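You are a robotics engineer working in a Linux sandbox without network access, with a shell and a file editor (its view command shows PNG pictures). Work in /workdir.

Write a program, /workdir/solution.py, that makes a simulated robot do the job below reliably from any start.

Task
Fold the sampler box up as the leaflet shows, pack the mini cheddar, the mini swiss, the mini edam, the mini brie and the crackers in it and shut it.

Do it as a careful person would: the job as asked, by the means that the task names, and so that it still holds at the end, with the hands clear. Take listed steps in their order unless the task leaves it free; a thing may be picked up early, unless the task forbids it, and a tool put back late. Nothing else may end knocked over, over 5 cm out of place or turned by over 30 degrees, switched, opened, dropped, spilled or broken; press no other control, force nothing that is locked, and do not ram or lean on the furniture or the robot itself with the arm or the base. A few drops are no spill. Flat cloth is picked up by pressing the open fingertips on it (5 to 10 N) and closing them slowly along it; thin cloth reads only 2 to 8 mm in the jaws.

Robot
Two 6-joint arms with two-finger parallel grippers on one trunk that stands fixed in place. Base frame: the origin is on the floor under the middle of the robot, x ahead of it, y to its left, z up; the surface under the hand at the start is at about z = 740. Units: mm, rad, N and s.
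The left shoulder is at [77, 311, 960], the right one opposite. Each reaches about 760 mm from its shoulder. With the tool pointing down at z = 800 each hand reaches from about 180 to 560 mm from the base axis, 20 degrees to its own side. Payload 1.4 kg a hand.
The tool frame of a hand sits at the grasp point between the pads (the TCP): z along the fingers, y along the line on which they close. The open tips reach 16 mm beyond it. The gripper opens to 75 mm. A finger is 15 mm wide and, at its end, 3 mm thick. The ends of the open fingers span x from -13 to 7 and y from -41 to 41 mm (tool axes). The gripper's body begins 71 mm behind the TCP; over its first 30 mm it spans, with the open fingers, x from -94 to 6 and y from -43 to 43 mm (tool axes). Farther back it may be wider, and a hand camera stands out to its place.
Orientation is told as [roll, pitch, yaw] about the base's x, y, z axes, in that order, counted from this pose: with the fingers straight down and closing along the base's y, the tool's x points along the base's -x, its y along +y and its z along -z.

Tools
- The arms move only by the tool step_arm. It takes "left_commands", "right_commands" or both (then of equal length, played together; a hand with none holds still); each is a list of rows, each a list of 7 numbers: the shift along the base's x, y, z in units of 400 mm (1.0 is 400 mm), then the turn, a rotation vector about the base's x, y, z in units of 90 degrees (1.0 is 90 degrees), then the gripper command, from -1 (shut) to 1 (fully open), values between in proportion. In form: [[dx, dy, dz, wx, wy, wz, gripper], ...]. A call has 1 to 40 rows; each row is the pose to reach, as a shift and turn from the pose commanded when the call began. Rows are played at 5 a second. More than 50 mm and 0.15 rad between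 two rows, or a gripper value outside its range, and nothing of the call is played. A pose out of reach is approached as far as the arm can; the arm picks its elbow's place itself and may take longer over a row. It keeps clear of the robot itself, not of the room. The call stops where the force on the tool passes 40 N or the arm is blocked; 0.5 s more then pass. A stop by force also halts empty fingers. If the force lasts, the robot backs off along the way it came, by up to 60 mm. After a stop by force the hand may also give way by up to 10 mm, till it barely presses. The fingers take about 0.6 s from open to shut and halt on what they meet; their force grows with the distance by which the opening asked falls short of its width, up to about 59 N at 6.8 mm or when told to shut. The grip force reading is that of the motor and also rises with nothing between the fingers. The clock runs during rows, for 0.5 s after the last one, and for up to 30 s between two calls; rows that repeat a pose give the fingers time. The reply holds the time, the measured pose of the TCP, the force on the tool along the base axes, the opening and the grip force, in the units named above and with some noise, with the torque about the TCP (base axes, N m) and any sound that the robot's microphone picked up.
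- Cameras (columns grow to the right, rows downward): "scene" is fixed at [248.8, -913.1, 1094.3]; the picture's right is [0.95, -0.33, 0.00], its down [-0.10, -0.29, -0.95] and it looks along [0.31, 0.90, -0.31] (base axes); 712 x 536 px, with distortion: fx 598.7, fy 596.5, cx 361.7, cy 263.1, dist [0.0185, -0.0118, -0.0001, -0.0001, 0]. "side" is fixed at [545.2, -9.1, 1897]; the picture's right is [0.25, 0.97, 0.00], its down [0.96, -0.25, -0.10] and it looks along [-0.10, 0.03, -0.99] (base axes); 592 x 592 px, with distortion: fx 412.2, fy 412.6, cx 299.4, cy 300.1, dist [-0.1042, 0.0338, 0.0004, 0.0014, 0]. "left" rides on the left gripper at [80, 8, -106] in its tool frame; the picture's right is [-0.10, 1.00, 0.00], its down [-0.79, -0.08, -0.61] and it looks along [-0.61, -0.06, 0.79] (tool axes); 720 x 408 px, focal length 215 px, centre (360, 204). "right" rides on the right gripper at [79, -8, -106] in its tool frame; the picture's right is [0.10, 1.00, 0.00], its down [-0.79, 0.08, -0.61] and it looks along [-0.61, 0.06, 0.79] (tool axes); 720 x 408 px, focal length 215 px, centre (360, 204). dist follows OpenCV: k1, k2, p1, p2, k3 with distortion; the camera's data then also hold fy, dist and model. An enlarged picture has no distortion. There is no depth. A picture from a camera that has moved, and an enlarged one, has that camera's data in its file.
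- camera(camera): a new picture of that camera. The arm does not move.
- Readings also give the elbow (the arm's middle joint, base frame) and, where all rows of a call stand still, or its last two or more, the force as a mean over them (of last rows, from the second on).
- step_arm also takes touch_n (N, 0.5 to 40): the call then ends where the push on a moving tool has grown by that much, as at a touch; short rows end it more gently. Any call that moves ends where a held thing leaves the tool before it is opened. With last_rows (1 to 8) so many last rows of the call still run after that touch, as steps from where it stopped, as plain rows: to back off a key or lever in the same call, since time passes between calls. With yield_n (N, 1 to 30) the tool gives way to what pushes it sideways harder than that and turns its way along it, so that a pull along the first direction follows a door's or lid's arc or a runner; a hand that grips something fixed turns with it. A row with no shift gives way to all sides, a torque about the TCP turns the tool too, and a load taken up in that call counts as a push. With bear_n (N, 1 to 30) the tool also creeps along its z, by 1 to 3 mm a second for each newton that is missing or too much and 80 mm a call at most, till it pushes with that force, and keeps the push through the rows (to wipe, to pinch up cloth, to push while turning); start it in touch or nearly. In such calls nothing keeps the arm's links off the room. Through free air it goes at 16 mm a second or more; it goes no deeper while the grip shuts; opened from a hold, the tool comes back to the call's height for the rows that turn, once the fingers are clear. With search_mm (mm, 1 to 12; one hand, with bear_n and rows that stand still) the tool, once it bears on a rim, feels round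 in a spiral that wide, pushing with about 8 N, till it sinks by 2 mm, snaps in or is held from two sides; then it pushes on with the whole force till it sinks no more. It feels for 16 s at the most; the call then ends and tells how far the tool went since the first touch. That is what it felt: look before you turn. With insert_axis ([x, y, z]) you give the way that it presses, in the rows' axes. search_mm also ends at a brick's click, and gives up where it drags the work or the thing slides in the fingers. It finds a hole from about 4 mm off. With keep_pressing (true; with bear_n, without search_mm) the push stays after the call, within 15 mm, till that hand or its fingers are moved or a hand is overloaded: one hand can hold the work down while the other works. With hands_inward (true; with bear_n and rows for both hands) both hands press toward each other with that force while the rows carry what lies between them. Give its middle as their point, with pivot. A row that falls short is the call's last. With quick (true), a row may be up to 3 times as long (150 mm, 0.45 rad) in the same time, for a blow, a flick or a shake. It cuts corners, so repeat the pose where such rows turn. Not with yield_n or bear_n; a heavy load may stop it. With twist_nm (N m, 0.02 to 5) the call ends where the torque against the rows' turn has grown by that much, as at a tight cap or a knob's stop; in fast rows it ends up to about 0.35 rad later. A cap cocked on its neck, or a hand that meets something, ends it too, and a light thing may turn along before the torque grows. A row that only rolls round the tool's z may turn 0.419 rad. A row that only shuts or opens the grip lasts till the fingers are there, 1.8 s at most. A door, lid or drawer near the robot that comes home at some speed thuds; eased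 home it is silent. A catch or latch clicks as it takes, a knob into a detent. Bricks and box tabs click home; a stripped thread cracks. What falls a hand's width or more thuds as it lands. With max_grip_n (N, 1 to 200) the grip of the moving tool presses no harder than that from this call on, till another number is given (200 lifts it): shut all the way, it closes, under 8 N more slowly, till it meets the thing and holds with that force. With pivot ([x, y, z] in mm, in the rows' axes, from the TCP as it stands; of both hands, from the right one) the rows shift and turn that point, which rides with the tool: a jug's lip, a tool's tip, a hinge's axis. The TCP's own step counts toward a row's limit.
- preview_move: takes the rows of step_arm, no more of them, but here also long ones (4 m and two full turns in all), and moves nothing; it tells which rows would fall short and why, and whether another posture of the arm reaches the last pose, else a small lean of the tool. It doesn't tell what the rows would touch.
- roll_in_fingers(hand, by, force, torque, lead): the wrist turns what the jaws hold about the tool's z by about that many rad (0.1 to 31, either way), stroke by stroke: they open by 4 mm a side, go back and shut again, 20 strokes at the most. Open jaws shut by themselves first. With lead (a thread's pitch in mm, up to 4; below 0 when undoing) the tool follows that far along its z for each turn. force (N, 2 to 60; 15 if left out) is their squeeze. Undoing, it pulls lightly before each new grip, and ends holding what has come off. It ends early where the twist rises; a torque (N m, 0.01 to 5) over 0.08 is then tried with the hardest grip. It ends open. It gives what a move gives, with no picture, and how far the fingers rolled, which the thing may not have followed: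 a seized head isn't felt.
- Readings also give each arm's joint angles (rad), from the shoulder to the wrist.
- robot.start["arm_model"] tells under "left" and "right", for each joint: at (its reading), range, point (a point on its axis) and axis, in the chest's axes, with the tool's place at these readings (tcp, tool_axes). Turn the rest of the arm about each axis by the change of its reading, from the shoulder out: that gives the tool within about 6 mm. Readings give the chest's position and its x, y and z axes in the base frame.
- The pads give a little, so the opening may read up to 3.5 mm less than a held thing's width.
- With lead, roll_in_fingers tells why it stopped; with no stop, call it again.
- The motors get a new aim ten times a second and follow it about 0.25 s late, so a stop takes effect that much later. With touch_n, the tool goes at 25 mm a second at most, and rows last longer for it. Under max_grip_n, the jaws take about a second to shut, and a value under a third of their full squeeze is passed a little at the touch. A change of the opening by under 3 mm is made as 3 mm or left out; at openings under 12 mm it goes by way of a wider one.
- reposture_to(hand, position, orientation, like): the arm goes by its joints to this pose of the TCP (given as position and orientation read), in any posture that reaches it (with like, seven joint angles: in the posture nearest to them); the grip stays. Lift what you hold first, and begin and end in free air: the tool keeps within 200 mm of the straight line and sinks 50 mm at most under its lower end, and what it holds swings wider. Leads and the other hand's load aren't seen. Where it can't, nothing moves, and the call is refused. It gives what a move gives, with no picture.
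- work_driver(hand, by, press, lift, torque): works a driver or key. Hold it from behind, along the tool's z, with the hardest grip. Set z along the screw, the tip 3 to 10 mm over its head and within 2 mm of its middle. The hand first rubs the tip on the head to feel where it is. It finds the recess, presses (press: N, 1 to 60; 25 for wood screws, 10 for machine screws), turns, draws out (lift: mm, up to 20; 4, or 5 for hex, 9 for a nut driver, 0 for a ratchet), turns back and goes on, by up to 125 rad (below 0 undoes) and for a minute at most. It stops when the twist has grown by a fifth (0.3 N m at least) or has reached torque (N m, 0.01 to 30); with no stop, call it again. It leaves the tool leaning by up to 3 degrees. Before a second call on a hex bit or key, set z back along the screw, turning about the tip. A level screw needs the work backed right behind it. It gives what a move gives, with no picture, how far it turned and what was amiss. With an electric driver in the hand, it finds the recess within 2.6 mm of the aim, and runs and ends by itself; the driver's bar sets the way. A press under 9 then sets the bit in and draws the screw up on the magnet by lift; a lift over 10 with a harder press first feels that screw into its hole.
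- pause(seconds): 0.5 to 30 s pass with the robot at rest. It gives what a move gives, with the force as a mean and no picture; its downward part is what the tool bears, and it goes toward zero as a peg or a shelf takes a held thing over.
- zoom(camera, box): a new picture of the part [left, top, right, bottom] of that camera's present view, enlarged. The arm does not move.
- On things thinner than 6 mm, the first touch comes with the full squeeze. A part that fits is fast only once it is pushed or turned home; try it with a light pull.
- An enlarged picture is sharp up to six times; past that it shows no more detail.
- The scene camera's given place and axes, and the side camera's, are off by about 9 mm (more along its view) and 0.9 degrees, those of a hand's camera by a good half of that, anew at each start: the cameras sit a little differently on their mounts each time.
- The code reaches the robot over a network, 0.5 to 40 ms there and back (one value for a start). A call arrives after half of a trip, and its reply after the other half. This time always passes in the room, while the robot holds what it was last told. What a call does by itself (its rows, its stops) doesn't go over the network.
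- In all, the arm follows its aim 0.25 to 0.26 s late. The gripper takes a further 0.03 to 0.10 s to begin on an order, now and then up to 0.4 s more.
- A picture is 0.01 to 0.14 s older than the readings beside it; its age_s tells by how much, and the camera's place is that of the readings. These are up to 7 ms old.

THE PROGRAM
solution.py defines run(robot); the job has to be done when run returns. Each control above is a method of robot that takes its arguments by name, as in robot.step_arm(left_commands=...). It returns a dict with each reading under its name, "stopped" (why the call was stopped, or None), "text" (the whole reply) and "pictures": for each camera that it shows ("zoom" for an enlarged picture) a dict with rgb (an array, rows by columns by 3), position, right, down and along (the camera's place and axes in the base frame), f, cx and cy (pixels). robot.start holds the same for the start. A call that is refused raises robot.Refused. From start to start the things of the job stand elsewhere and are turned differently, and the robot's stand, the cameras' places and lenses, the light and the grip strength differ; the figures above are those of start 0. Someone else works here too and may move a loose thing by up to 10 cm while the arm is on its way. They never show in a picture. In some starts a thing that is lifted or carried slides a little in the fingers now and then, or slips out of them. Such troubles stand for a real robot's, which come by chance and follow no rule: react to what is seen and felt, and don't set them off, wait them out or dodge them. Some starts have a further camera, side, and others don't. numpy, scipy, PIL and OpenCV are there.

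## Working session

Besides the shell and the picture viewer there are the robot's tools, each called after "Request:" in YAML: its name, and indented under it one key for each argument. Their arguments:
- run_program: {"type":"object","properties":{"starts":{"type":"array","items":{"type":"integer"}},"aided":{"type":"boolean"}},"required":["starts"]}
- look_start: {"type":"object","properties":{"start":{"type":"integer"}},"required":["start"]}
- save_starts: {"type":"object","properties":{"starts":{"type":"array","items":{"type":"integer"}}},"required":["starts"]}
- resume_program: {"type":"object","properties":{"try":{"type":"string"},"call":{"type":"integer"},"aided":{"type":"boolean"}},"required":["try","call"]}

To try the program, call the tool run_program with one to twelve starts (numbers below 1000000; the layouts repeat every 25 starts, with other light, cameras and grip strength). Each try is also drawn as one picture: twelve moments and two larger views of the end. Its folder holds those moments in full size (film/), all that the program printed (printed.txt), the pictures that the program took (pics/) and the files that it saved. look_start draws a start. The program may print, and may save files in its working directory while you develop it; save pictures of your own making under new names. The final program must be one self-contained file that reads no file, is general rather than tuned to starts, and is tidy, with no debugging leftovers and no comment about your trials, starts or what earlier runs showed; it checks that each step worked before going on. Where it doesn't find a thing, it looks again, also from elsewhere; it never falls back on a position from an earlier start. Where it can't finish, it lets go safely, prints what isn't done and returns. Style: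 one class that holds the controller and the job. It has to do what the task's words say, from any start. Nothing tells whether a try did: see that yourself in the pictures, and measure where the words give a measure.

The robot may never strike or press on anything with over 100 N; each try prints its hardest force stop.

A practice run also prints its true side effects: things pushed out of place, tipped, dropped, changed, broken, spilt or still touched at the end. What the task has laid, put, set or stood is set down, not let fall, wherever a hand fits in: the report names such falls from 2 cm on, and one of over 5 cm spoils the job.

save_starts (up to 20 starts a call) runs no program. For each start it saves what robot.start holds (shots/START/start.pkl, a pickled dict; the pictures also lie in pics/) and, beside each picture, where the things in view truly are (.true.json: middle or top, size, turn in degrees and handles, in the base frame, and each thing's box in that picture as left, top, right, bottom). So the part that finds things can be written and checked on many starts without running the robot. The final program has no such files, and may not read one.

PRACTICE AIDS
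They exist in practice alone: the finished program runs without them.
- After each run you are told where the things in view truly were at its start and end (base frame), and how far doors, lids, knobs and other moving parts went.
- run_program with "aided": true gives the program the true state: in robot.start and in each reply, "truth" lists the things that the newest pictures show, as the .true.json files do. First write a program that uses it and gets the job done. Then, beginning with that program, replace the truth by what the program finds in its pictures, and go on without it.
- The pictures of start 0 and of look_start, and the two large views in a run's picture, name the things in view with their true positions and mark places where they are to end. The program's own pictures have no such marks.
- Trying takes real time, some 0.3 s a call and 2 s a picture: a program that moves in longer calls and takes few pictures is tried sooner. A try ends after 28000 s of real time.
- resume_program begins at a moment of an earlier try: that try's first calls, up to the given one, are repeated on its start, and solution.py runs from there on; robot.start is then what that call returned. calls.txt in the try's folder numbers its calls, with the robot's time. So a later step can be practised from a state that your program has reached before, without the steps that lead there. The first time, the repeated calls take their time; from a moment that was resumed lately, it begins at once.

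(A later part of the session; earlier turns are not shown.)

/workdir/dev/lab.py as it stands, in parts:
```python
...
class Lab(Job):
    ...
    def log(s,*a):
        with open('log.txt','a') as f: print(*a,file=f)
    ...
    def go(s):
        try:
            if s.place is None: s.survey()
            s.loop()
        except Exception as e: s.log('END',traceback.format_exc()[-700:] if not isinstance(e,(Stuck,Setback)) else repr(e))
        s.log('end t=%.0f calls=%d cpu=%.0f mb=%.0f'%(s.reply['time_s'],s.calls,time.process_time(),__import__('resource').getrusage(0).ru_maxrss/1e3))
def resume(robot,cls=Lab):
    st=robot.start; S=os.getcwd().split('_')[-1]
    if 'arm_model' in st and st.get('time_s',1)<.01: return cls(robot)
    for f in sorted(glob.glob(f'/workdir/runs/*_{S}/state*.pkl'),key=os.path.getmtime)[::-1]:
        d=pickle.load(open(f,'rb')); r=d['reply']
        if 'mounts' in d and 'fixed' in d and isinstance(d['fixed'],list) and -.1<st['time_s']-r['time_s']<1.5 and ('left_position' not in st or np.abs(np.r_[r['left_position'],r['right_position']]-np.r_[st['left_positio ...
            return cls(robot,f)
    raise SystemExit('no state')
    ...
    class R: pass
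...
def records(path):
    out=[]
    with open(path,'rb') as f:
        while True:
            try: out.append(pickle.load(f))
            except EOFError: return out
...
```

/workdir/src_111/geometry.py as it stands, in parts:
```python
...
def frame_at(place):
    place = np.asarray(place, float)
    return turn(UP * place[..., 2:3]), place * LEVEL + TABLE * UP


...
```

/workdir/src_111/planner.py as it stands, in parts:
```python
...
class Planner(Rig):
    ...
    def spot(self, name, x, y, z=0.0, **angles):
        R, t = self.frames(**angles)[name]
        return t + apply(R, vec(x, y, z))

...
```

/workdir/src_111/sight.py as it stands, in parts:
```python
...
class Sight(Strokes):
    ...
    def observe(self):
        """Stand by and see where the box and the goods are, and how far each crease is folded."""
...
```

```bash
cd /workdir; sed -n 140,180p src/geometry.py; grep -n "def roll_options" -A34 src/strokes.py; grep -n "def plan_prop" -A34 src/strokes.py;  grep -n "def prop_options" -A24 src/strokes.py
```

```text
        panels["back ear" + tag] = ("side" + tag, (0, 98.2), (1, 0), mirrored(ear, s))
        panels["wing" + tag] = ("lid", (91.8 * s, 0), (0, -s), mirrored(wing, s))
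    return {name: SimpleNamespace(parent=parent, point=vec(*point, 0), axis=vec(*axis, 0), out=np.cross(UP, vec(*axis, 0)),
                                  outline=np.array(outline, np.float32))
            for name, (parent, point, axis, outline) in panels.items()}


def prism(outline, grip, skews, turns, give):
    """The shape of an item that lies flat. The jaws close across it at x = grip, turned by one of the skews, to its width less give."""
    corners = np.array([(x, y, z) for x, y in outline for z in (0, ITEM_HEIGHT)])
    return SimpleNamespace(outline=np.array(outline), corners=corners, height=ITEM_HEIGHT, grip=grip, skews=skews, turns=turns,
                           width=np.ptp(corners[:, 1]), give=give)


def cuboid(length, width, give=4.0):
    return prism(symmetric([(length / 2, -width / 2), (length / 2, width / 2)]), 0.0, (0,), (0, 180), give)


def wedge(width):
    """A wedge is held between one flank and the opposite corner; by both flanks it would squeeze out."""
    half = [(-37, -6.5), (29, -width / 2), (37, -13.5)]
    return prism(half + mirrored(half, 1, -1), 23.0, (14, -14), (0,), 4.0)


def on_edge(flat):
    """The shape of an item that has tumbled onto a flank."""
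    corners = flat.corners @ (turn(AHEAD * np.pi / 2) @ turn(UP * rad(flat.skews[0]))).T
    low, size = corners.min(0), np.ptp(corners, axis=0)
    return changed(cuboid(*size[:2], flat.give), corners=corners - low - size * LEVEL / 2, height=size[2], grip=flat.grip / 3, turns=flat.turns)


PANELS = blank_panels()
CREASES = list(PANELS)[1:]
SIDES, WINGS = ("side+", "side-"), ("wing+", "wing-")
EARS = ("front ear+", "front ear-", "back ear+", "back ear-")
ROLLED = ("front", "top", "inner")
ITEMS = {"crackers": cuboid(75, 42, 2.3), "edam": wedge(46), "swiss": wedge(46), "brie": wedge(48), "cheddar": cuboid(66, 40)}


def frame_at(place):
    place = np.asarray(place, float)
206:    def roll_options(self, h):
207-        """One fingertip leads the inner wall, and rolls it over the ears once the other has stood the front wall up; both pinch it home."""
208-        out, start = self.outward("front"), self.angles
209-
210-        def family(along, flip, lean, pitch):
211-            def pose(front, over, reach, inward=0.0, down=0.0, clear=0.0, **more):
212-                front, over = max(front, start["front"]), max(over, start["top"] + start["inner"])
213-                angles = {"front": front, "top": min(0.7 * over, 80), "inner": over - min(0.7 * over, 80)}
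214-                point = self.spot("inner", along, -161.3 - reach, -CARD / 2 - clear - 3 * max(cos(front + over - 60), 0), **angles)
215-                span = self.spot("front", along, -143, -CARD / 2 - clear, **angles) - point
216-                tilt = np.clip(np.degrees(np.arctan2(-span[..., 2:], dot(span, out))), 0, lean)
217-                gap = np.maximum(dot(span, out) / cos(tilt), -span[..., 2:] / np.maximum(sin(tilt), 0.01))
218-                return key(point, hand_axes(out, tilt, pitch, flip), np.minimum(gap, 72), -inward * out - down * UP,
219-                           touch=(low_corner(pitch), -flip), angles=angles, **more)
220-
221-            near, astride = pose(0, 0, 30, clear=12, step=10), partial(self.astride_key, along, flip, pitch)
222-            return ([raised(near, 50, 30 * out), near] + [pose(*row) for row in ROLLING]
223-                    + [astride(height, force=force, opening=0) for height, force in ((8, 0), (5, 12), (8, 0))]
224-                    + [astride(10, 36), astride(80, 36, step=15)])
225-
226-        choices = {"along": spread((-50, -25, 0, 25, 50), 0.002), "flip": FLIPS, "lean": spread((35, 40, 45), 0.05, 45), "pitch": spread(PITCHES, 0.02)}
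227-        return self.options(h, family, choices, ("base",), (*ROLLED, *EARS[:2]))
228-
229-    def seat_options(self, h):
230-        """The pads, shut lightly on the rolled wall, slide down it and drag its tabs into their slots."""
231-        def family(along, flip, pitch):
232-            astride = partial(self.astride_key, along, flip, pitch)
233-            return ([astride(110, 36), astride(65, 36, step=15), astride(22, 36, step=10)]
234-                    + [astride(22, opening=0), astride(6, force=27, opening=0, step=1.2), astride(8, opening=0)]
235-                    + [astride(10, 36), astride(80, 36, step=15)])
236-
237-        choices = {"along": spread((-45, 0, 45), 0.003), "flip": FLIPS, "pitch": spread(PITCHES, 0.02)}
238-        return self.options(h, family, choices, ("base",), (*ROLLED, *EARS[:2]))
239-
240-    def press_options(self, h):
274:    def plan_prop(self):
275-        spots = {(x, y): -0.002 * y for x in (-50, 0, 50) for y in (-55, -30, 0)}
276-        return self.pinned(lambda h: [stroke for wing in WINGS for stroke in self.prop_options(h, wing)], "base", spots)
277-
278-    def swing_options(self, h, top, release):
279-        """A pad under the lid's end swings the back wall upright and the lid on to top degrees."""
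280-        out, back, lid = self.outward("back"), self.angles["back"], self.angles["lid"]
281-        upright, top = min(lid + 12, max(top, lid)), max(top, lid)
282-
283-        def family(along, flip, skew, lean, pitch):
284-            R = hand_axes(out, lean, pitch, flip, skew)
285-
286-            def pose(back, lid, clear=0.0):
287-                return self.edge_key("lid", vec(along, 349, 0), {"back": back, "lid": lid}, R, 75, (low_corner(pitch), flip), 0,
288-                                     15 + 10 * ramp(back, 15, 40), clear, 14)
289-
290-            near, away = pose(back, lid, 15), pose(34, rest_angle(top) - 3, 25)
291-            return ([raised(near, 50, 40 * out), near] + [pose(back + u * (91 - back), lid + u * (upright - lid)) for u in np.linspace(0, 1, 6)]
292-                    + [pose(91, angle) for angle in np.linspace(upright, top, 7)[1:]]
293-                    + release * [pose(70, (top + rest_angle(top)) / 2), away, raised(away, 30, 20 * out)])
294-
295-        choices = {"along": spread((-62, -30, 0, 30, 62), 0.002), "flip": FLIPS, "skew": spread((-20, 0, 20), 0.02),
296-                   "lean": spread((35, 45, 55), 0.01, 45), "pitch": spread((-20, 0, 20, 40), 0.01)}
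297-        return self.options(h, family, choices, ("lid", "flap"))
298-
299-    def plan_swing(self):
300-        spots = {(x, y): -0.002 * y for x in (-50, 0, 50) for y in (-70, -50)}
301-        return self.pinned(lambda h: self.swing_options(h, 13, True), "base", spots)
302-
303-    def tuck_options(self, h, start):
304-        """One fingertip takes over the half-shut lid; the other folds the flap in and holds it till the front wall does."""
305-        out, rest = self.outward("front"), self.angles["flap"]
306-
307-        def family(along, flip, pitch, lean):
308-            def on_lid(lid, flap, behind, slant, gap=75, clear=0.0, push=0.0, step=6.0):
257:    def prop_options(self, h, wing):
258-        """A light grip on a wing bends the back wall up, with the lid; the wing turns between the pads."""
259-        out, hinge = self.outward(wing), frame_at(self.place)[0][:, 0]
260-
261-        def family(flip, pitch, along):
262-            def pose(back, gap=3, **more):
263-                angles = {"back": back, "lid": min(back / 2, 8)}
264-                R = turn(hinge * rad(pitch * back / 60)) @ hand_axes(out, 90 - self.angles[wing], 0, flip)
265-                return key(self.spot(wing, PANELS[wing].out[0] * 117, along, **angles) + R[..., 2] * 4, R, gap, angles=angles, step=14, **more)
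266-
267-            first = max(self.angles["back"], 0)
268-            near, rest = pose(first, 36), pose(12, 36)
269-            return ([raised(near, 80), raised(near, 35), near] + [pose(max(back, first), opening=0) for back in (0, 10, 25, 42, 60, 35, 12)]
270-                    + [rest, raised(rest, 50)])
271-
272-        return self.options(h, family, {"flip": FLIPS, "pitch": spread((0, 15, 30), 0.005), "along": spread((240, 270, 300), 0.002, 300)}, pressed=WINGS)
273-
274-    def plan_prop(self):
275-        spots = {(x, y): -0.002 * y for x in (-50, 0, 50) for y in (-55, -30, 0)}
276-        return self.pinned(lambda h: [stroke for wing in WINGS for stroke in self.prop_options(h, wing)], "base", spots)
277-
278-    def swing_options(self, h, top, release):
279-        """A pad under the lid's end swings the back wall upright and the lid on to top degrees."""
280-        out, back, lid = self.outward("back"), self.angles["back"], self.angles["lid"]
281-        upright, top = min(lid + 12, max(top, lid)), max(top, lid)
```

```bash
cd /workdir/dev; for d in ../runs/105_start* ../runs/111_start* ../runs/101_start*; do echo "== $(basename $d)"; grep -A3 -E "roll the front|fold the front ear" $d/log.txt | grep -E "roll the|SETBACK|->|front ear" | awk '/front ear/{e=1;next} /roll the/{e=0;r=1;printf "ROLL %s %s %s|", $8,$9,$10; next} e&&/->/{match($0,/fe[+-]=[0-9]+/); printf "%s ", substr($0,RSTART,RLENGTH); e=0; next} r&&/SETBACK/{printf " SB"; next} r&&/->/{s=$0; sub(/.*->/,"",s); printf " %s\n   ", substr(s,1,110); r=0}' | head -4; echo; done 2>/dev/null | cut -c1-260 | head -150
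```

```text
== 105_start253
 fe-=87  fe+=87 ROLL l2.3 alo=0,fli=1,lea=45,pit=0 ||  front=90 inner=100 top=80 [settle 7] [1275 STOP row 2 (left): held thing left tool]
   
== 105_start261
fe-=86 fe+=90 ROLL front wall 4.8|  [settle 4]
   ROLL l1.5 alo=-25,fli=1,lea=45,pit=0 || SB  front=50 s+=85
   ROLL l3.3 alo=25,fli=1,lea=40,pit=0 ||  front=90 inner=100 top=80 [1388 STOP row 2 (left): held thing left tool]
   
== 105_start262
 fe-=87  fe+=88 ROLL l2.0 alo=0,fli=1,lea=45,pit=0 ||  front=90 inner=100 s+=89 s-=87 top=80 [settle 5] [1327 STOP row 2 (left): held thing left tool] [1333 STOP ro
   
== 105_start263
fe-=88  fe+=86 ROLL l2.0 alo=0,fli=1,lea=45,pit=0 || SB  front=51 inner=19 s+=80
   ROLL l3.2 alo=25,fli=1,lea=40,pit=0 ||  front=90 inner=100 s+=88 top=80 [1360 STOP row 2 (left): held thing left tool] [1368 STOP row 2 (left): held 
   
== 105_start265
 fe-=90 fe+=88 ROLL front wall 4.8|  (409,115,181) off [-2.   5.   0.8]
   ROLL l2.7 alo=25,fli=1,lea=45,pit=0 || SB  front=51 inner=57 s+=86 top=56
   ROLL l5.3 alo=-25,fli=1,lea=40,pit=15 || SB  inner=52
   ROLL l2.8 alo=0,fli=1,lea=45,pit=0 ||  front=90 inner=100 top=80 [settle 3] [1778 STOP row 2 (left): held thing left tool]

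== 105_start266
 fe-=86  fe+=89 ROLL l2.2 alo=0,fli=1,lea=45,pit=0 ||  (424,95,179) off [ 1.5 -4.   0. ] front=90 inner=100 top=80 [settle 3] [1214 STOP row 4 (right): blocked ]
   
== 105_start267
 fe+=86  fe-=87 ROLL r1.4 alo=0,fli=-1,lea=45,pit=0 ||  front=90 inner=100 s+=89 s-=88 top=80 [settle 8] [1137 STOP row 2 (right): held thing left tool]
   
== 105_start268
 fe-=86  fe+=89 ROLL l2.0 alo=0,fli=1,lea=45,pit=0 ||  front=90 inner=100 top=80 [1073 STOP row 2 (left): held thing left tool]
   
== 105_start270
fe-=88  fe+=89 ROLL l2.1 alo=0,fli=1,lea=45,pit=0 ||  front=90 inner=100 s+=89 top=80 [settle 9]
   
== 105_start273
fe-=90 fe+=89 ROLL l2.1 alo=0,fli=1,lea=45,pit=0 ||  front=90 inner=100 s+=90 top=80
   
== 111_start300
   fe-=90  fe+=86 ROLL l2.2 alo=0,fli=1,lea=45,pit=0 ||  (421,91,178) off [ 0.3 -8.2 -0.2] front=90 inner=100 s+=90 top=80 [1513 STOP row 2 (left): held thing left to
   
== 111_start301
 fe-=88 fe+=88 ROLL l2.5 alo=0,fli=1,lea=45,pit=0 || SB  (425,94,180) off [ 0.5 -3.  -0.3] front=50 inner=33 s+=88 s-=86 top=53 [1261 STOP row 1 (right): 40 N ]
   ROLL l2.1 alo=-25,fli=1,lea=40,pit=0 ||  inner=55 [1327 STOP row 2 (left): held thing left tool] [1337 STOP row 1 (left): held thing left tool]
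   ROLL l3.5 alo=25,fli=1,lea=45,pit=15 ||  [1429 STOP row 2 (left): held thing left tool] [1433 STOP row 2 (left): held thing left tool] [1441 STOP row 
   ROLL l1.7 alo=25,fli=1,lea=35,pit=-15 || SB  fe+=92

== 111_start302
 fe-=87 fe+=90 ROLL l2.4 alo=0,fli=1,lea=45,pit=0 ||  front=90 inner=100 top=80 [1282 STOP row 2 (left): held thing left tool]
   
== 111_start304
 fe+=88  fe-=84 ROLL l2.1 alo=0,fli=1,lea=45,pit=0 || SB  front=53 s+=81
   ROLL l3.0 alo=25,fli=1,lea=40,pit=15 ||  front=90 inner=100 s+=89 s-=87 fe-=90 top=80 [1193 heard: click, click]
   
== 111_start307
fe-=88  fe+=90 ROLL l2.0 alo=0,fli=1,lea=45,pit=0 ||  front=90 inner=100 top=80 [1109 STOP row 2 (left): held thing left tool] [1115 STOP row 2 (left): held thing 
   
== 111_start314
 fe-=87 fe+=88 ROLL l2.1 alo=0,fli=1,lea=45,pit=0 ||  front=90 inner=100 top=80 [settle 6]
   
== 111_start319
  fe-=83 fe+=90 ROLL l1.9 alo=0,fli=1,lea=45,pit=0 ||  front=90 inner=100 s+=90 fe-=90 top=80 [1324 STOP row 2 (left): held thing left tool] [1334 STOP row 1 (left)
   
== 111_start321
fe-=86  fe+=87 ROLL l2.5 alo=25,fli=1,lea=45,pit=0 ||  front=90 inner=100 top=80 [1201 STOP row 2 (left): held thing left tool]
   
== 111_start322
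 fe-=87  fe+=89 ROLL l1.9 alo=0,fli=1,lea=45,pit=0 || SB  (417,79,180) off [ -8.  -18.3   1.6] s+=87 fe+=2 be+=106 fe-=0 be-=114 TRUE inner=78 TRUE fe+=89 TRUE front=5
   fe+=89 fe+=89 fe+=87 ROLL l5.2 alo=-25,fli=1,lea=40,pit=15 ||  front=90 inner=100 fe-=90 top=80 [1234 STOP row 2 (left): held thing left tool] [1244 STOP row 1 (left): held
   
== 111_start324
fe+=87 fe-=62 fe-=92 ROLL l1.9 alo=0,fli=1,lea=45,pit=0 ||  front=90 inner=100 s+=89 top=80 [1328 STOP row 2 (left): held thing left tool] [1330 STOP row 1 (left): held 
   
== 101_start13
fe-=88  fe+=88 ROLL l2.1 alo=0,fli=1,lea=45,pit=0 || SB  (428,98,179) off [ 1.2 -2.5 -0.3] front=49 inner=56 be-=68 top=56
   ROLL front wall 4.8| 
   ROLL l4.0 alo=25,fli=1,lea=40,pit=0 || SB  inner=52
   ROLL l5.6 alo=-25,fli=1,lea=45,pit=15 ||  front=90 inner=100 s-=87 top=80 [settle 4]

== 101_start14
fe-=87 fe+=88 ROLL l2.2 alo=0,fli=1,lea=45,pit=0 || SB  front=51 inner=19 s+=84 fe+=92
   ROLL l3.4 alo=25,fli=1,lea=40,pit=0 ||  (420,95,179) off [ 0.8 -4.  -0.2] front=90 inner=100 s-=88 top=80 [1386 STOP row 2 (left): held thing left to
   
== 101_start15
  fe-=87  fe+=86 ROLL l2.2 alo=0,fli=1,lea=45,pit=0 || SB  front=52 inner=18
   ROLL l3.5 alo=25,fli=1,lea=40,pit=0 ||  front=90 inner=100 s+=88 s-=87 top=80 [1470 STOP row 2 (left): held thing left tool]
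   
== 101_start18
 fe-=87 fe+=88 ROLL l2.4 alo=0,fli=1,lea=45,pit=0 ||  front=90 inner=100 s+=88 top=80 [settle 6] [settle 3]
   
== 101_start19
fe-=88 fe+=88 ROLL l2.3 alo=0,fli=1,lea=45,pit=0 ||  front=90 inner=100 s+=88 top=80 [1263 STOP row 2 (left): held thing left tool]
   
== 101_start20
fe-=87 fe+=90 ROLL l2.6 alo=25,fli=1,lea=45,pit=0 ||  front=90 inner=100 s+=89 top=80 [1113 STOP row 2 (left): held thing left tool] [1121 STOP row 2 (left): held 
   
== 101_start21
fe-=87  fe+=88 ROLL l2.2 alo=0,fli=1,lea=45,pit=0 ||  front=90 inner=100 s+=90 top=80 [settle 7] [1085 STOP row 2 (left): held thing left tool]
   
== 101_start23
 fe+=87 fe-=87 ROLL l1.7 alo=0,fli=1,lea=45,pit=0 || SB  front=51 inner=15 s+=84
   ROLL l5.2 alo=-25,fli=1,lea=40,pit=15 ||  front=90 inner=100 top=80 [1203 STOP row 1 (left): held thing left tool] [1209 STOP row 1 (left): held thing 
   
== 101_start24
fe+=87 fe-=88 ROLL l1.8 alo=0,fli=1,lea=45,pit=0 ||  front=90 inner=100 s+=90 top=80
   
== 101_start3
fe-=90  fe+=88 ROLL l2.0 alo=0,fli=1,lea=45,pit=0 ||  front=90 inner=100 s+=88 s-=88 top=80 [1223 STOP row 2 (left): held thing left tool]
   
```

```bash
cd /workdir/dev; grep -n "ROLLING" -B1 -A6 ../src/strokes.py | head -30; grep -n "def astride_key" -A12 ../src/strokes.py; sed -n 95,140p ../src/geometry.py; cat mv.py; grep -E "roll|SETBACK|->" ../runs/111_start301/log.txt | sed -n '/roll/,$p' | cut -c1-220
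```

```text
9-# At the end the tabs scrape along the floor, so the fingers go down to them.
10:ROLLING = [(0, 0, 30, 0, 0), (48, 76, 30, 3, 2), (60, 82, 30, 3, 2), (72, 80, 30, 4, 1), (82, 75, 31, 5, 1), (90, 72, 33, 6, 1),
11-           (90, 85, 35, 4, 3), (90, 100, 37, 2, 5), (90, 112, 38, 2, 5), (90, 125, 40, 2, 6), (90, 137, 44, 3, 7), (90, 147, 49, 3, 7),
12-           (90, 155, 53, 3, 5), (90, 164, 51, 3, 0), (90, 172, 49, 3, -2)]
13-FLIPS, PITCHES = spread((1, -1)), (-15, 0, 15, 30)
14-
15-
16-class Strokes(Planner):
--
221-            near, astride = pose(0, 0, 30, clear=12, step=10), partial(self.astride_key, along, flip, pitch)
222:            return ([raised(near, 50, 30 * out), near] + [pose(*row) for row in ROLLING]
223-                    + [astride(height, force=force, opening=0) for height, force in ((8, 0), (5, 12), (8, 0))]
224-                    + [astride(10, 36), astride(80, 36, step=15)])
225-
226-        choices = {"along": spread((-50, -25, 0, 25, 50), 0.002), "flip": FLIPS, "lean": spread((35, 40, 45), 0.05, 45), "pitch": spread(PITCHES, 0.02)}
227-        return self.options(h, family, choices, ("base",), (*ROLLED, *EARS[:2]))
228-
202:    def astride_key(self, along, flip, pitch, height, gap=3 * CARD, force=0.0, **more):
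203-        return key(self.spot("base", along, -98.3, height), hand_axes(self.outward("front"), 0, pitch, flip), gap, -force * UP,
204-                   touch=(low_corner(pitch), 0), angles=dict.fromkeys(ROLLED, 90), **more)
205-
206-    def roll_options(self, h):
207-        """One fingertip leads the inner wall, and rolls it over the ears once the other has stood the front wall up; both pinch it home."""
208-        out, start = self.outward("front"), self.angles
209-
210-        def family(along, flip, lean, pitch):
211-            def pose(front, over, reach, inward=0.0, down=0.0, clear=0.0, **more):
212-                front, over = max(front, start["front"]), max(over, start["top"] + start["inner"])
213-                angles = {"front": front, "top": min(0.7 * over, 80), "inner": over - min(0.7 * over, 80)}
214-                point = self.spot("inner", along, -161.3 - reach, -CARD / 2 - clear - 3 * max(cos(front + over - 60), 0), **angles)

def angle_about(axis, a, b):
    return np.arctan2(dot(axis, np.cross(a, b)), dot(a, b) - dot(a, axis) * dot(b, axis))


def changed(thing, **fields):
    return SimpleNamespace(**{**vars(thing), **fields})


# ------------------------------------------------------------------ the box and the goods
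# A place is (x, y, yaw) on the table. In the box's own frame, x runs across it and y toward the lid.

CARD = 3.0
ITEM_HEIGHT = 22.0
LEAFLET = SimpleNamespace(width=427.0, length=275.0, slope=53.0)


def mirrored(outline, sx, sy=1):
    points = [(sx * x, sy * y) for x, y in outline]
    return points if sx * sy > 0 else points[::-1]


def symmetric(half):
    return half + mirrored(half, -1)


def blank_panels():
    """The panels of the flat blank, each with its parent, a point and the axis of its crease, and its outline."""
    side = [(96.5, -98.2), (149.8, -98.2), (149.8, 98.2), (96.5, 98.2)]
    ear = [(99.7, 98.2), (147.7, 98.2), (147.7, 138.6), (137.5, 158.2), (99.7, 158.2)]
    wing = [(91.8, 161.2), (100.5, 162.8), (109.5, 168.3), (118.8, 178.5), (127.5, 191.5),
            (136.8, 210), (136.8, 322.5), (91.8, 341.2)]
    inner = [(35.3, -212.6), (39, -215.7), (68, -215.7), (71.7, -212.6), (90.5, -212.6), (93.7, -161.3)]
    panels = {
        "base": (None, (0, 0), (0, 0), symmetric([(96.5, -101.6), (96.5, 101.5)])),
        "front": ("base", (0, -101.6), (-1, 0), symmetric([(98, -154.7), (98, -101.6)])),
        "top": ("front", (0, -154.7), (-1, 0), symmetric([(93.7, -161.3), (94, -154.7)])),
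        "inner": ("top", (0, -161.3), (-1, 0), symmetric(inner)),
        "back": ("base", (0, 101.5), (1, 0), symmetric([(96.5, 101.5), (96.5, 154.4)])),
        "lid": ("back", (0, 154.4), (1, 0), symmetric([(92.5, 154.4), (92.5, 347.5)])),
        "flap": ("lid", (0, 347.5), (1, 0), symmetric([(87.3, 347.5), (75.2, 392)])),
    }
    for s, tag in ((1, "+"), (-1, "-")):
        panels["side" + tag] = ("base", (96.5 * s, 0), (0, -s), mirrored(side, s))
        panels["front ear" + tag] = ("side" + tag, (0, -98.2), (-1, 0), mirrored(ear, s, -1))
        panels["back ear" + tag] = ("side" + tag, (0, 98.2), (1, 0), mirrored(ear, s))
import sys; sys.path.insert(0,'/workdir/dev')
from lab import *
run,h,a,b=sys.argv[1],sys.argv[2],int(sys.argv[3]),int(sys.argv[4])
d=sorted(glob.glob(f'/workdir/runs/{run}*'),key=len)[0]
c=offline(sorted(glob.glob(d+'/state*.pkl'),key=os.path.getmtime)[-1])
for m in records(d+'/moves.pkl'):
    if a<=m['n']<=b:
        A,o=frame_at(m['place']); x=m[h]; arm=c.arms[h]; q=x['q']+arm.offset+FLEX_PER_NM*gravity_torque(arm,x['q'])
        p,R=x['pose'] if 'pose' in x else forward(arm,q)[:2]; tips=[(p+R@[0,s*x['gap']/2,15]-o)@A for s in (1,-1)]
        i=lambda v:','.join('%.0f'%u for u in v); print(m['n'],*map(i,tips),'z',i(100*R[:,2]@A),'F',i(x['F']@A),'push',i(x['push'][:3]@A),'trim',i(10*np.degrees(x['trim'])),'gap %.0f'%x['gap'])
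@1177 t=924 roll the front wall 3.6 l2.5 alo=0,fli=1,lea=45,pit=0 | r2.3 spo=[25_60],hea=168,pit=30
   SETBACK 1253 held off its way roll/follow/follow
   -> (425,94,180) off [ 0.5 -3.  -0.3] front=50 inner=33 s+=88 s-=86 top=53 [1261 STOP row 1 (right): 40 N ]
@1269 t=983 roll the front wall 2.6 l2.1 alo=-25,fli=1,lea=40,pit=0 | r1.9 spo=[-25__60],hea=192,pit=30
   -> inner=55 [1327 STOP row 2 (left): held thing left tool] [1337 STOP row 1 (left): held thing left tool]
@1359 t=1046 roll the front wall 2.3 l3.5 alo=25,fli=1,lea=45,pit=15 | r1.0 spo=[_0_60],hea=48,pit=0
   -> [1429 STOP row 2 (left): held thing left tool] [1433 STOP row 2 (left): held thing left tool] [1441 STOP row 1 (left): held thing left tool]
@1465 t=1115 roll the front wall 1.3 l1.7 alo=25,fli=1,lea=35,pit=-15 | r1.2 spo=[25_40],hea=96,pit=30
   SETBACK 1525 held off its way roll/follow/follow
   -> fe+=92
@1541 t=1163 roll the front wall 0.8 l2.7 alo=0,fli=1,lea=40,pit=30 | r2.1 spo=[_0_40],hea=216,pit=30
   -> [1605 STOP row 2 (left): held thing left tool]
@1629 t=1224 roll the front wall 0.2 l1.9 alo=50,fli=1,lea=45,pit=-15 | r1.6 spo=[25_60],hea=144,pit=30
   SETBACK 1681 held off its way roll/follow/follow
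   ->
@1697 t=1269 roll the front wall -0.2 l2.0 alo=-50,fli=1,lea=35,pit=15 | r2.1 spo=[-25__40],hea=168,pit=30
   -> TRUE fe+=89
@1781 t=1326 roll the front wall -0.7 l1.7 alo=25,fli=1,lea=40,pit=30 | r1.0 spo=[_0_60],hea=120,pit=15
   SETBACK 1855 row 1 (right): 40 N  roll/follow/follow/play [settle 8] [1855 STOP row 1 (right): 40 N ]
   ->
@1871 t=1383 roll the front wall -1.3 l2.0 alo=-25,fli=1,lea=45,pit=0 | r1.6 spo=[25_20],hea=120,pit=30
   SETBACK 1933 held off its way roll/follow/follow
   ->
@1949 t=1432 make way to roll the front wall 4.8 l2.7 alo=40,fli=-1,pit=0
   ->
@1984 t=1459 roll the front wall -0.5 l2.2 alo=0,fli=1,lea=35,pit=0 | r1.3 spo=[_0_40],hea=24,pit=0
   -> [settle 4]
@2080 t=1525 roll the front wall -1.3 l2.8 alo=50,fli=1,lea=40,pit=15 | r0.9 spo=[55_20],hea=48,pit=-15
END Stuck('roll the front wall')
```

```bash
cd /workdir/dev; echo 301 try1; python mv.py 111_start301 left 1207 1253 | cut -c1-90; echo 301 try2; python mv.py 111_start301 left 1297 1347 | cut -c1-90; grep -E "roll the" ../runs/111_start314/log.txt ../runs/111_start302/log.txt | cut -c1-100
```

```text
301 try1
1207 0,-218,8 0,-166,59 z 0,70,-71 F 0,-2,2 push 0,0,0 trim 1,0,1,-5,-2,3 gap 72
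1209 1,-221,7 1,-170,59 z 0,71,-71 F 3,1,1 push 0,0,0 trim 0,3,-4,-1,-2,-1 gap 72
1211 1,-220,12 1,-169,63 z 1,71,-70 F 1,0,-1 push 0,0,0 trim 0,1,-6,3,-2,1 gap 72
1213 0,-224,8 -1,-172,59 z -0,71,-71 F -3,-2,-1 push 0,0,0 trim 0,-0,-5,-1,-2,4 gap 72
1215 1,-221,8 0,-170,59 z 0,71,-71 F -1,-1,-1 push 0,0,0 trim 0,-2,-5,1,-1,3 gap 72
1217 -0,-202,18 -0,-157,63 z 1,71,-70 F -3,-3,-1 push 0,0,0 trim 0,-3,-5,5,-2,0 gap 64
1219 -0,-193,21 -0,-151,63 z 0,71,-71 F -3,-2,-1 push 0,0,-0 trim -1,-5,-1,-3,-1,2 gap 60
1221 1,-181,24 1,-139,66 z 0,70,-71 F -3,-2,-1 push 0,1,-1 trim -0,-5,-1,-3,0,2 gap 60
1223 0,-171,25 0,-128,68 z 1,71,-71 F -3,-2,-2 push 0,2,-1 trim -1,-2,-7,1,-1,-0 gap 60
1225 -1,-161,30 -1,-119,72 z -0,71,-71 F -3,-2,-1 push -0,3,-2 trim -3,-7,-4,-2,-2,1 gap 6
1227 -1,-150,33 -1,-110,73 z -0,71,-71 F -3,-2,-1 push -0,3,-2 trim -4,-7,-6,2,-2,2 gap 56
1229 -2,-137,37 -1,-101,74 z 0,71,-71 F -5,-2,-1 push -0,3,-2 trim -4,-7,-8,2,-2,1 gap 52
1231 -1,-122,42 -0,-88,77 z 0,72,-70 F -2,-1,-1 push -0,4,-1 trim -4,-7,-5,-1,-3,2 gap 49
1233 -0,-110,44 -1,-77,76 z -0,70,-71 F -3,-4,0 push -0,4,-1 trim -5,-6,-4,-3,3,4 gap 46
1235 -0,-103,45 -1,-67,75 z 1,64,-77 F -3,-5,1 push 0,6,-1 trim -5,-4,-5,-3,10,1 gap 46
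1237 -0,-99,46 -0,-59,69 z -0,51,-86 F -0,-3,1 push -0,5,-2 trim -5,-5,-0,-8,16,1 gap 46
1239 0,-102,47 0,-59,63 z -1,34,-94 F 1,-3,5 push -0,3,-4 trim -6,-3,-0,-8,21,-1 gap 46
1241 -0,-103,43 -0,-60,59 z -0,35,-94 F 4,-3,8 push -0,3,-4 trim -5,3,-2,-15,25,-1 gap 46
1243 2,-104,48 2,-59,57 z 1,20,-98 F 4,-3,11 push 0,2,-5 trim -5,6,-5,-19,24,-3 gap 46
1245 -0,-105,48 -0,-60,57 z 0,20,-98 F 2,-3,13 push 0,2,-5 trim -1,10,-4,-33,30,2 gap 46
1247 1,-102,53 1,-59,53 z -0,-2,-100 F 5,-3,15 push 0,2,-5 trim -0,13,-1,-49,30,4 gap 42
1249 0,-103,50 0,-61,50 z 0,-0,-100 F 3,-5,18 push 0,2,-5 trim -1,20,2,-69,27,6 gap 42
1251 -8,-104,3 -9,-62,3 z -3,-0,-100 F 1,0,4 push 0,2,-6 trim -1,20,6,-75,22,7 gap 43
1253 -8,-99,15 -7,-57,15 z -4,-0,-100 F -1,-1,-1 push 0,2,-6 trim -1,-8,-5,-38,22,-1 gap 4
301 try2
1297 -24,-152,30 -24,-106,69 z 0,65,-76 F -1,0,-1 push -0,3,-2 trim 1,-3,2,-4,-0,2 gap 60
1299 -25,-160,31 -25,-113,69 z -0,64,-77 F 2,1,-1 push -0,3,-2 trim -5,1,-5,2,7,-4 gap 60
1301 -27,-148,35 -27,-105,71 z 1,64,-77 F -2,-2,0 push -0,3,-2 trim -9,1,-10,7,8,-6 gap 56
1303 -25,-130,35 -25,-90,69 z 0,65,-76 F -4,0,-0 push -0,3,-2 trim -7,-4,-1,-2,2,-1 gap 52
1305 -24,-118,41 -24,-84,70 z 0,65,-76 F -3,-2,-2 push 0,4,-1 trim -8,-8,-2,1,9,-3 gap 45
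1307 -24,-103,44 -24,-68,68 z 1,56,-83 F -3,-3,-0 push -0,5,-1 trim -7,-6,-5,4,9,-5 gap 42
1309 -23,-101,43 -23,-60,62 z 1,42,-91 F 1,-4,0 push -0,6,-1 trim -8,-6,-4,3,16,-5 gap 45
1311 -23,-106,36 -23,-63,48 z -0,27,-96 F 3,-1,2 push -0,3,-4 trim -6,-6,-4,-1,20,-5 gap 4
1313 -24,-106,39 -24,-63,52 z 0,29,-96 F 4,-1,1 push -0,3,-4 trim -7,-6,-14,4,15,-2 gap 45
1315 -25,-105,44 -25,-61,48 z 0,8,-100 F 5,-1,2 push 0,2,-5 trim -7,-9,-18,2,5,-2 gap 45
1317 -28,-102,40 -28,-60,40 z -1,-0,-100 F 2,-1,3 push 0,2,-6 trim -4,-12,-15,-9,4,1 gap 4
1319 -32,-103,32 -32,-61,32 z -2,1,-100 F 2,-1,5 push -0,2,-6 trim -4,-11,-15,-16,5,0 gap 
1321 -31,-103,32 -31,-63,32 z -2,0,-100 F 1,-4,6 push -0,2,-6 trim -4,-11,-11,-25,2,0 gap 
1323 -34,-103,24 -34,-66,24 z -3,-0,-100 F 1,-3,6 push -0,3,-7 trim -3,-11,-9,-25,-2,0 gap
1325 -33,-103,22 -33,-66,22 z -3,-0,-100 F 0,-4,6 push -0,3,-7 trim -3,-9,-7,-32,-4,1 gap 
1327 -35,-106,16 -36,-75,17 z -4,0,-100 F 0,-1,1 push -0,3,-5 trim -2,-8,-7,-32,-9,1 gap 3
1329 -35,-103,15 -35,-72,15 z -4,1,-100 F -0,-1,1 push -0,3,-5 trim -2,-8,-7,-32,-9,1 gap 
1331 -35,-101,10 -35,-70,10 z -4,2,-100 F 1,-3,8 push -0,3,-5 trim -2,-8,-7,-32,-9,1 gap 3
1333 -35,-102,9 -35,-71,10 z -3,1,-100 F 0,-4,6 push -0,3,-5 trim -2,-5,-6,-31,-8,2 gap 31
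1335 -37,-104,14 -37,-87,15 z -3,2,-100 F -2,-4,-1 push -0,3,2 trim 1,-6,-4,-29,-8,2 gap 1
1337 -34,-104,10 -34,-88,9 z -3,-0,-100 F -0,0,1 push -0,3,2 trim 2,-3,3,-26,-8,1 gap 16
1339 -36,-102,11 -36,-86,11 z -4,1,-100 F -0,-0,0 push -0,3,2 trim 2,-3,3,-26,-8,1 gap 16
1341 -35,-98,9 -35,-81,10 z -4,1,-100 F -4,-3,6 push -0,3,2 trim 2,-3,3,-26,-8,1 gap 17
1343 -36,-106,12 -36,-97,12 z -3,0,-100 F -6,1,1 push 0,0,0 trim 0,0,0,0,0,0 gap 8
1345 -34,-99,10 -34,-90,10 z -3,0,-100 F -5,-2,-0 push 0,0,0 trim 0,0,0,0,0,0 gap 9
1347 -36,-101,4 -36,-93,4 z -4,1,-100 F -4,-1,16 push 0,0,-12 trim 0,0,0,0,0,0 gap 9
../runs/111_start314/log.txt:@1306 t=988 roll the front wall 3.4 l2.1 alo=0,fli=1,lea=45,pit=0 | r2.
../runs/111_start302/log.txt:@1206 t=944 roll the front wall 3.5 l2.4 alo=0,fli=1,lea=45,pit=0 | r2.
```

```bash
cd /workdir/dev; cat ob.py; python ob.py 111_start301 1361; ls ../runs/111_start301/*.jpg
```

```text
"""python ob.py RUN n [cams] : the pictures of the first observation after call n"""
from data import *
run,n=sys.argv[1],int(sys.argv[2]); cams=sys.argv[3].split(',') if len(sys.argv)>3 else ['scene','side','left','right']
r=next(r for r in dataset(run) if r['kind']=='observe' and r['shots'][0]['n']>n)
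sheet([pic(s)['rgb'] for s in r['shots'][-4:] if s['cam'] in cams],2,640)
../runs/111_start301/sb1253.jpg
../runs/111_start301/sb1525.jpg
../runs/111_start301/sb1681.jpg
../runs/111_start301/sb1855.jpg
../runs/111_start301/sb1933.jpg
```

View /workdir/dev/m.png

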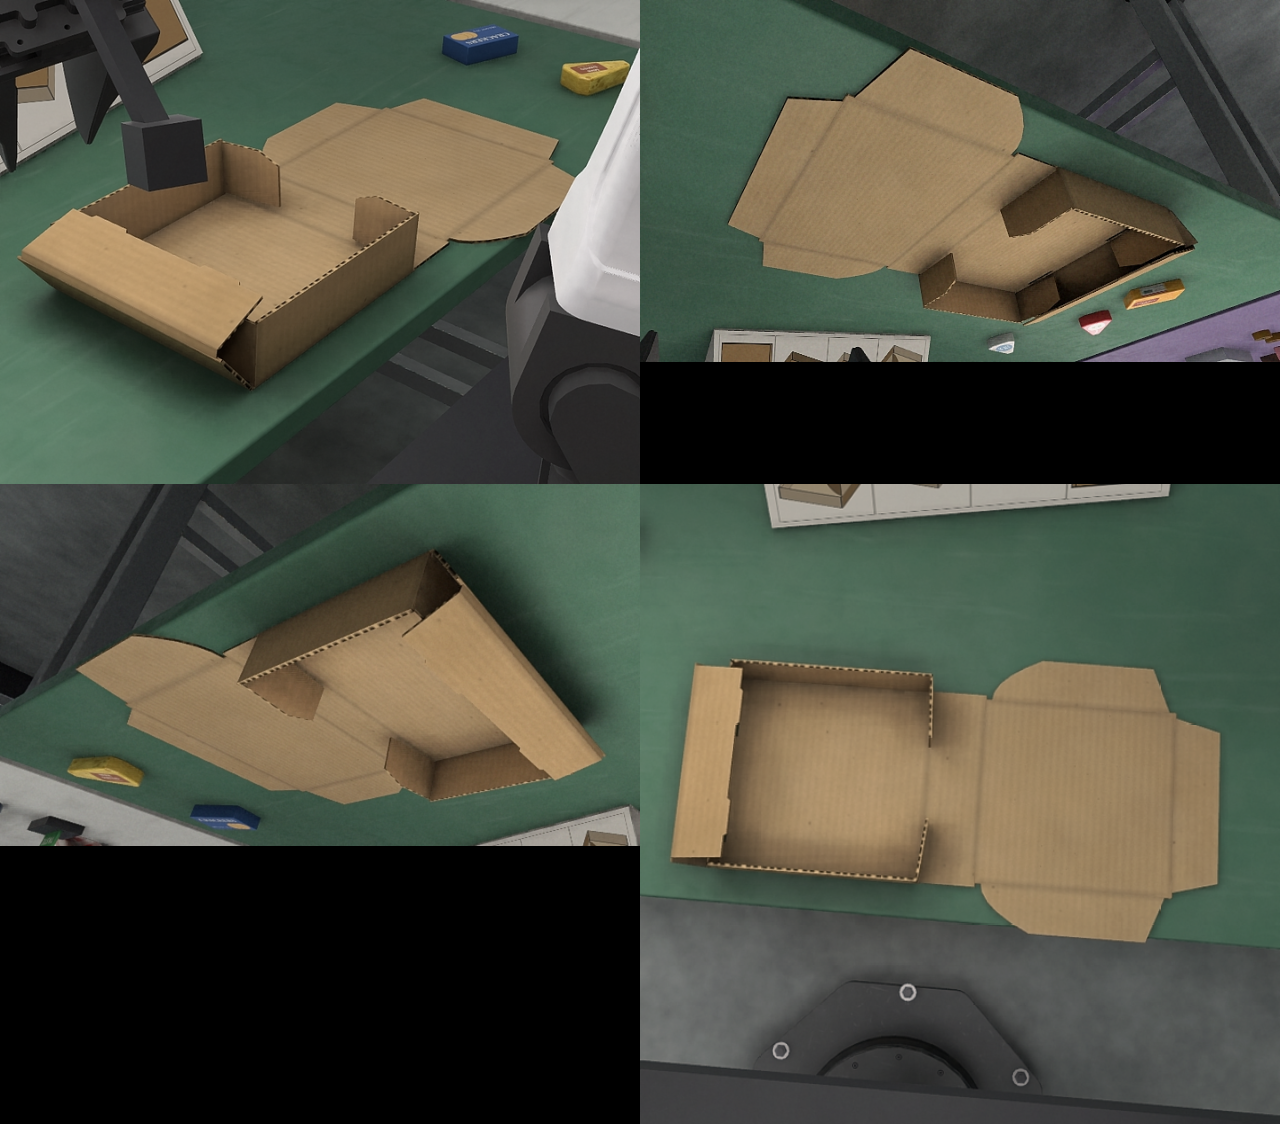

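```bash
cd /workdir/dev; cat > t_r.py <<'EOF'
import sys; sys.path.insert(0,'/workdir/dev')
from lab import *
import re as _re
for run in sys.argv[1:]:
    d=f'/workdir/runs/{run}'
    L=open(d+'/log.txt').read().split('\n')
    marks=[(int(l[1:].split()[0]),l) for l in L if l.startswith('@')]
    M=records(d+'/moves.pkl')
    for i,(n,l) in enumerate(marks):
        if 'roll the front' in l and 'make way' not in l and '|' in l:
            n1=marks[i+1][0] if i+1<len(marks) else 10**9
            h='left' if l.split()[7][0]=='l' else 'right'
            ok='roll the' not in marks[i+1][1] if i+1<len(marks) else False
            rows=[]
            for m in M:
                if n<=m['n']<n1:
                    A,o=frame_at(m['place']); x=m[h]; p,R=x['pose']; tips=sorted([(p+R@[0,s*x['gap']/2,15]-o)@A for s in (1,-1)],key=lambda t:t[1])
                    rows.append((m['n'],tips,x['gap'],x['grip'],x['F']@A))
            last=[r for r in rows if r[2]<33 and r[1][0][2]<30]
            print(run,n,'OK' if ok else 'FAIL',l.split()[8][:30])
            if last: print('    ',' | '.join('y%.0f z%.0f g%.1f/%.0f Fz%.0f'%(r[1][0][1],r[1][0][2],r[2],r[3],r[4][2]) for r in last[-7:]))
EOF
python t_r.py 111_start301 111_start314 111_start302 111_start304 111_start319 111_start322 105_start265 101_start13 111_start300
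```

```text
111_start301 1177 FAIL alo=0,fli=1,lea=45,pit=0
111_start301 1269 FAIL alo=-25,fli=1,lea=40,pit=0
     y-104 z10 g16.4/2 Fz1 | y-102 z11 g16.5/2 Fz0 | y-98 z9 g16.6/3 Fz6 | y-106 z12 g8.5/51 Fz1 | y-99 z10 g8.8/18 Fz-0 | y-101 z4 g8.8/18 Fz16 | y-101 z15 g8.8/18 Fz-0
111_start301 1359 FAIL alo=25,fli=1,lea=45,pit=15
     y-104 z15 g15.5/3 Fz0 | y-101 z14 g15.7/4 Fz6 | y-103 z14 g15.9/5 Fz7 | y-108 z14 g8.5/51 Fz6 | y-100 z14 g8.8/18 Fz5 | y-102 z10 g8.8/18 Fz17 | y-102 z18 g8.8/18 Fz2
111_start301 1465 FAIL alo=25,fli=1,lea=35,pit=-15
111_start301 1541 FAIL alo=0,fli=1,lea=40,pit=30
     y-104 z15 g16.6/2 Fz-0 | y-101 z18 g15.9/6 Fz-2 | y-103 z13 g15.9/6 Fz2 | y-107 z16 g8.5/51 Fz0 | y-101 z16 g8.8/18 Fz-1 | y-103 z9 g8.8/18 Fz14 | y-98 z21 g8.8/18 Fz-0
111_start301 1629 FAIL alo=50,fli=1,lea=45,pit=-15
111_start301 1697 FAIL alo=-50,fli=1,lea=35,pit=15
     y-103 z17 g31.2/1 Fz4 | y-103 z21 g16.8/3 Fz-1 | y-102 z14 g16.6/3 Fz4 | y-108 z14 g8.5/51 Fz5 | y-98 z15 g8.8/17 Fz5 | y-102 z11 g8.8/18 Fz15 | y-101 z18 g8.8/18 Fz4
111_start301 1781 FAIL alo=25,fli=1,lea=40,pit=30
     y-103 z16 g30.9/2 Fz4 | y-102 z16 g30.9/2 Fz4 | y-104 z18 g16.5/3 Fz-1 | y-102 z14 g16.6/3 Fz4 | y-105 z15 g9.1/10 Fz4 | y-103 z16 g9.1/10 Fz3
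111_start301 1871 FAIL alo=-25,fli=1,lea=45,pit=0
111_start301 1984 FAIL alo=0,fli=1,lea=35,pit=0
     y-102 z13 g30.8/2 Fz3 | y-105 z16 g15.7/3 Fz-1 | y-102 z11 g15.7/2 Fz3 | y-107 z12 g8.5/51 Fz6 | y-101 z12 g8.8/18 Fz5 | y-102 z9 g8.8/18 Fz16 | y-102 z15 g8.8/18 Fz5
111_start301 2080 FAIL alo=50,fli=1,lea=40,pit=15
111_start314 1306 OK alo=0,fli=1,lea=45,pit=0
     y-102 z13 g32.9/1 Fz4 | y-102 z11 g30.4/2 Fz5 | y-102 z12 g17.0/16 Fz-2 | y-104 z10 g8.5/46 Fz-1 | y-98 z10 g9.0/17 Fz-0 | y-104 z8 g9.0/18 Fz16 | y-101 z13 g9.0/18 Fz7
111_start302 1206 OK alo=0,fli=1,lea=45,pit=0
     y-104 z8 g14.8/10 Fz1 | y-102 z6 g14.8/9 Fz-0 | y-101 z7 g14.6/9 Fz-4 | y-105 z6 g8.8/21 Fz0 | y-102 z6 g8.8/21 Fz0 | y-102 z4 g8.8/21 Fz10 | y-101 z8 g8.8/21 Fz1
111_start304 1035 FAIL alo=0,fli=1,lea=45,pit=0
111_start304 1113 OK alo=25,fli=1,lea=40,pit=15
     y-103 z16 g23.9/5 Fz7 | y-105 z16 g18.3/16 Fz15 | y-104 z16 g18.3/15 Fz20 | y-107 z16 g8.4/46 Fz10 | y-103 z16 g9.0/20 Fz9 | y-103 z14 g9.0/18 Fz23 | y-103 z16 g9.0/18 Fz9
111_start319 1252 OK alo=0,fli=1,lea=45,pit=0
     y-102 z15 g15.9/7 Fz0 | y-103 z14 g15.9/8 Fz7 | y-101 z15 g15.9/8 Fz10 | y-105 z15 g8.4/53 Fz6 | y-101 z15 g8.9/19 Fz7 | y-101 z11 g9.2/16 Fz19 | y-103 z14 g9.2/16 Fz5
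111_start322 1058 OK alo=0,fli=1,lea=45,pit=0
111_start322 1162 OK alo=-25,fli=1,lea=40,pit=15
     y-105 z14 g15.6/9 Fz4 | y-102 z14 g15.4/9 Fz-1 | y-100 z13 g15.4/8 Fz8 | y-105 z14 g8.4/56 Fz6 | y-101 z14 g8.8/19 Fz6 | y-102 z11 g9.0/17 Fz18 | y-100 z16 g9.0/17 Fz6
105_start265 1526 FAIL alo=25,fli=1,lea=45,pit=0
     y-101 z4 g30.6/2 Fz3 | y-102 z7 g14.6/10 Fz-2 | y-101 z6 g14.6/10 Fz-2 | y-100 z12 g17.4/0 Fz-1 | y-99 z9 g17.6/1 Fz0 | y-101 z11 g8.3/57 Fz3 | y-103 z10 g8.3/58 Fz4
105_start265 1636 FAIL alo=-25,fli=1,lea=40,pit=15
105_start265 1712 OK alo=0,fli=1,lea=45,pit=0
     y-106 z11 g14.6/5 Fz0 | y-103 z10 g14.6/4 Fz-1 | y-100 z12 g14.6/5 Fz-3 | y-105 z10 g8.3/58 Fz0 | y-101 z10 g9.0/18 Fz-0 | y-101 z5 g9.0/18 Fz16 | y-101 z13 g9.0/18 Fz0
101_start13 1208 OK alo=0,fli=1,lea=45,pit=0
     y-103 z14 g23.0/3 Fz-0 | y-102 z14 g23.4/4 Fz1 | y-103 z14 g23.4/4 Fz4 | y-103 z14 g17.3/8 Fz6 | y-103 z14 g17.3/8 Fz9 | y-105 z15 g8.3/59 Fz3 | y-103 z13 g8.3/59 Fz5
101_start13 1460 FAIL alo=25,fli=1,lea=40,pit=0
101_start13 1530 OK alo=-25,fli=1,lea=45,pit=15
     y-102 z13 g29.5/2 Fz2 | y-103 z16 g17.6/2 Fz1 | y-102 z12 g15.1/2 Fz2 | y-106 z14 g8.3/59 Fz-1 | y-99 z13 g9.0/19 Fz-0 | y-102 z8 g9.0/19 Fz17 | y-101 z17 g9.0/19 Fz1
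111_start300 1445 OK alo=0,fli=1,lea=45,pit=0
     y-97 z13 g16.4/0 Fz-1 | y-97 z14 g16.4/0 Fz-1 | y-99 z12 g16.4/0 Fz1 | y-99 z13 g8.4/50 Fz6 | y-96 z14 g9.0/18 Fz7 | y-96 z12 g9.0/19 Fz19 | y-96 z16 g9.0/18 Fz8
```

```bash
cd /workdir
cat > solution.py <<'EOF'
import sys; sys.path.insert(0,'/workdir/dev')
from lab import *
class W(Watch):
    watch=('roll',); chunk=2; names=('front','top','inner','front ear+','front ear-','side+','side-'); span=110
    def around(s): return s.spot('base',0,-100,30)
    def work(s):
        super().work(); s.observe(); return False
def run(robot):
    resume(robot,W).go()
EOF
```

```text
(no output)
```

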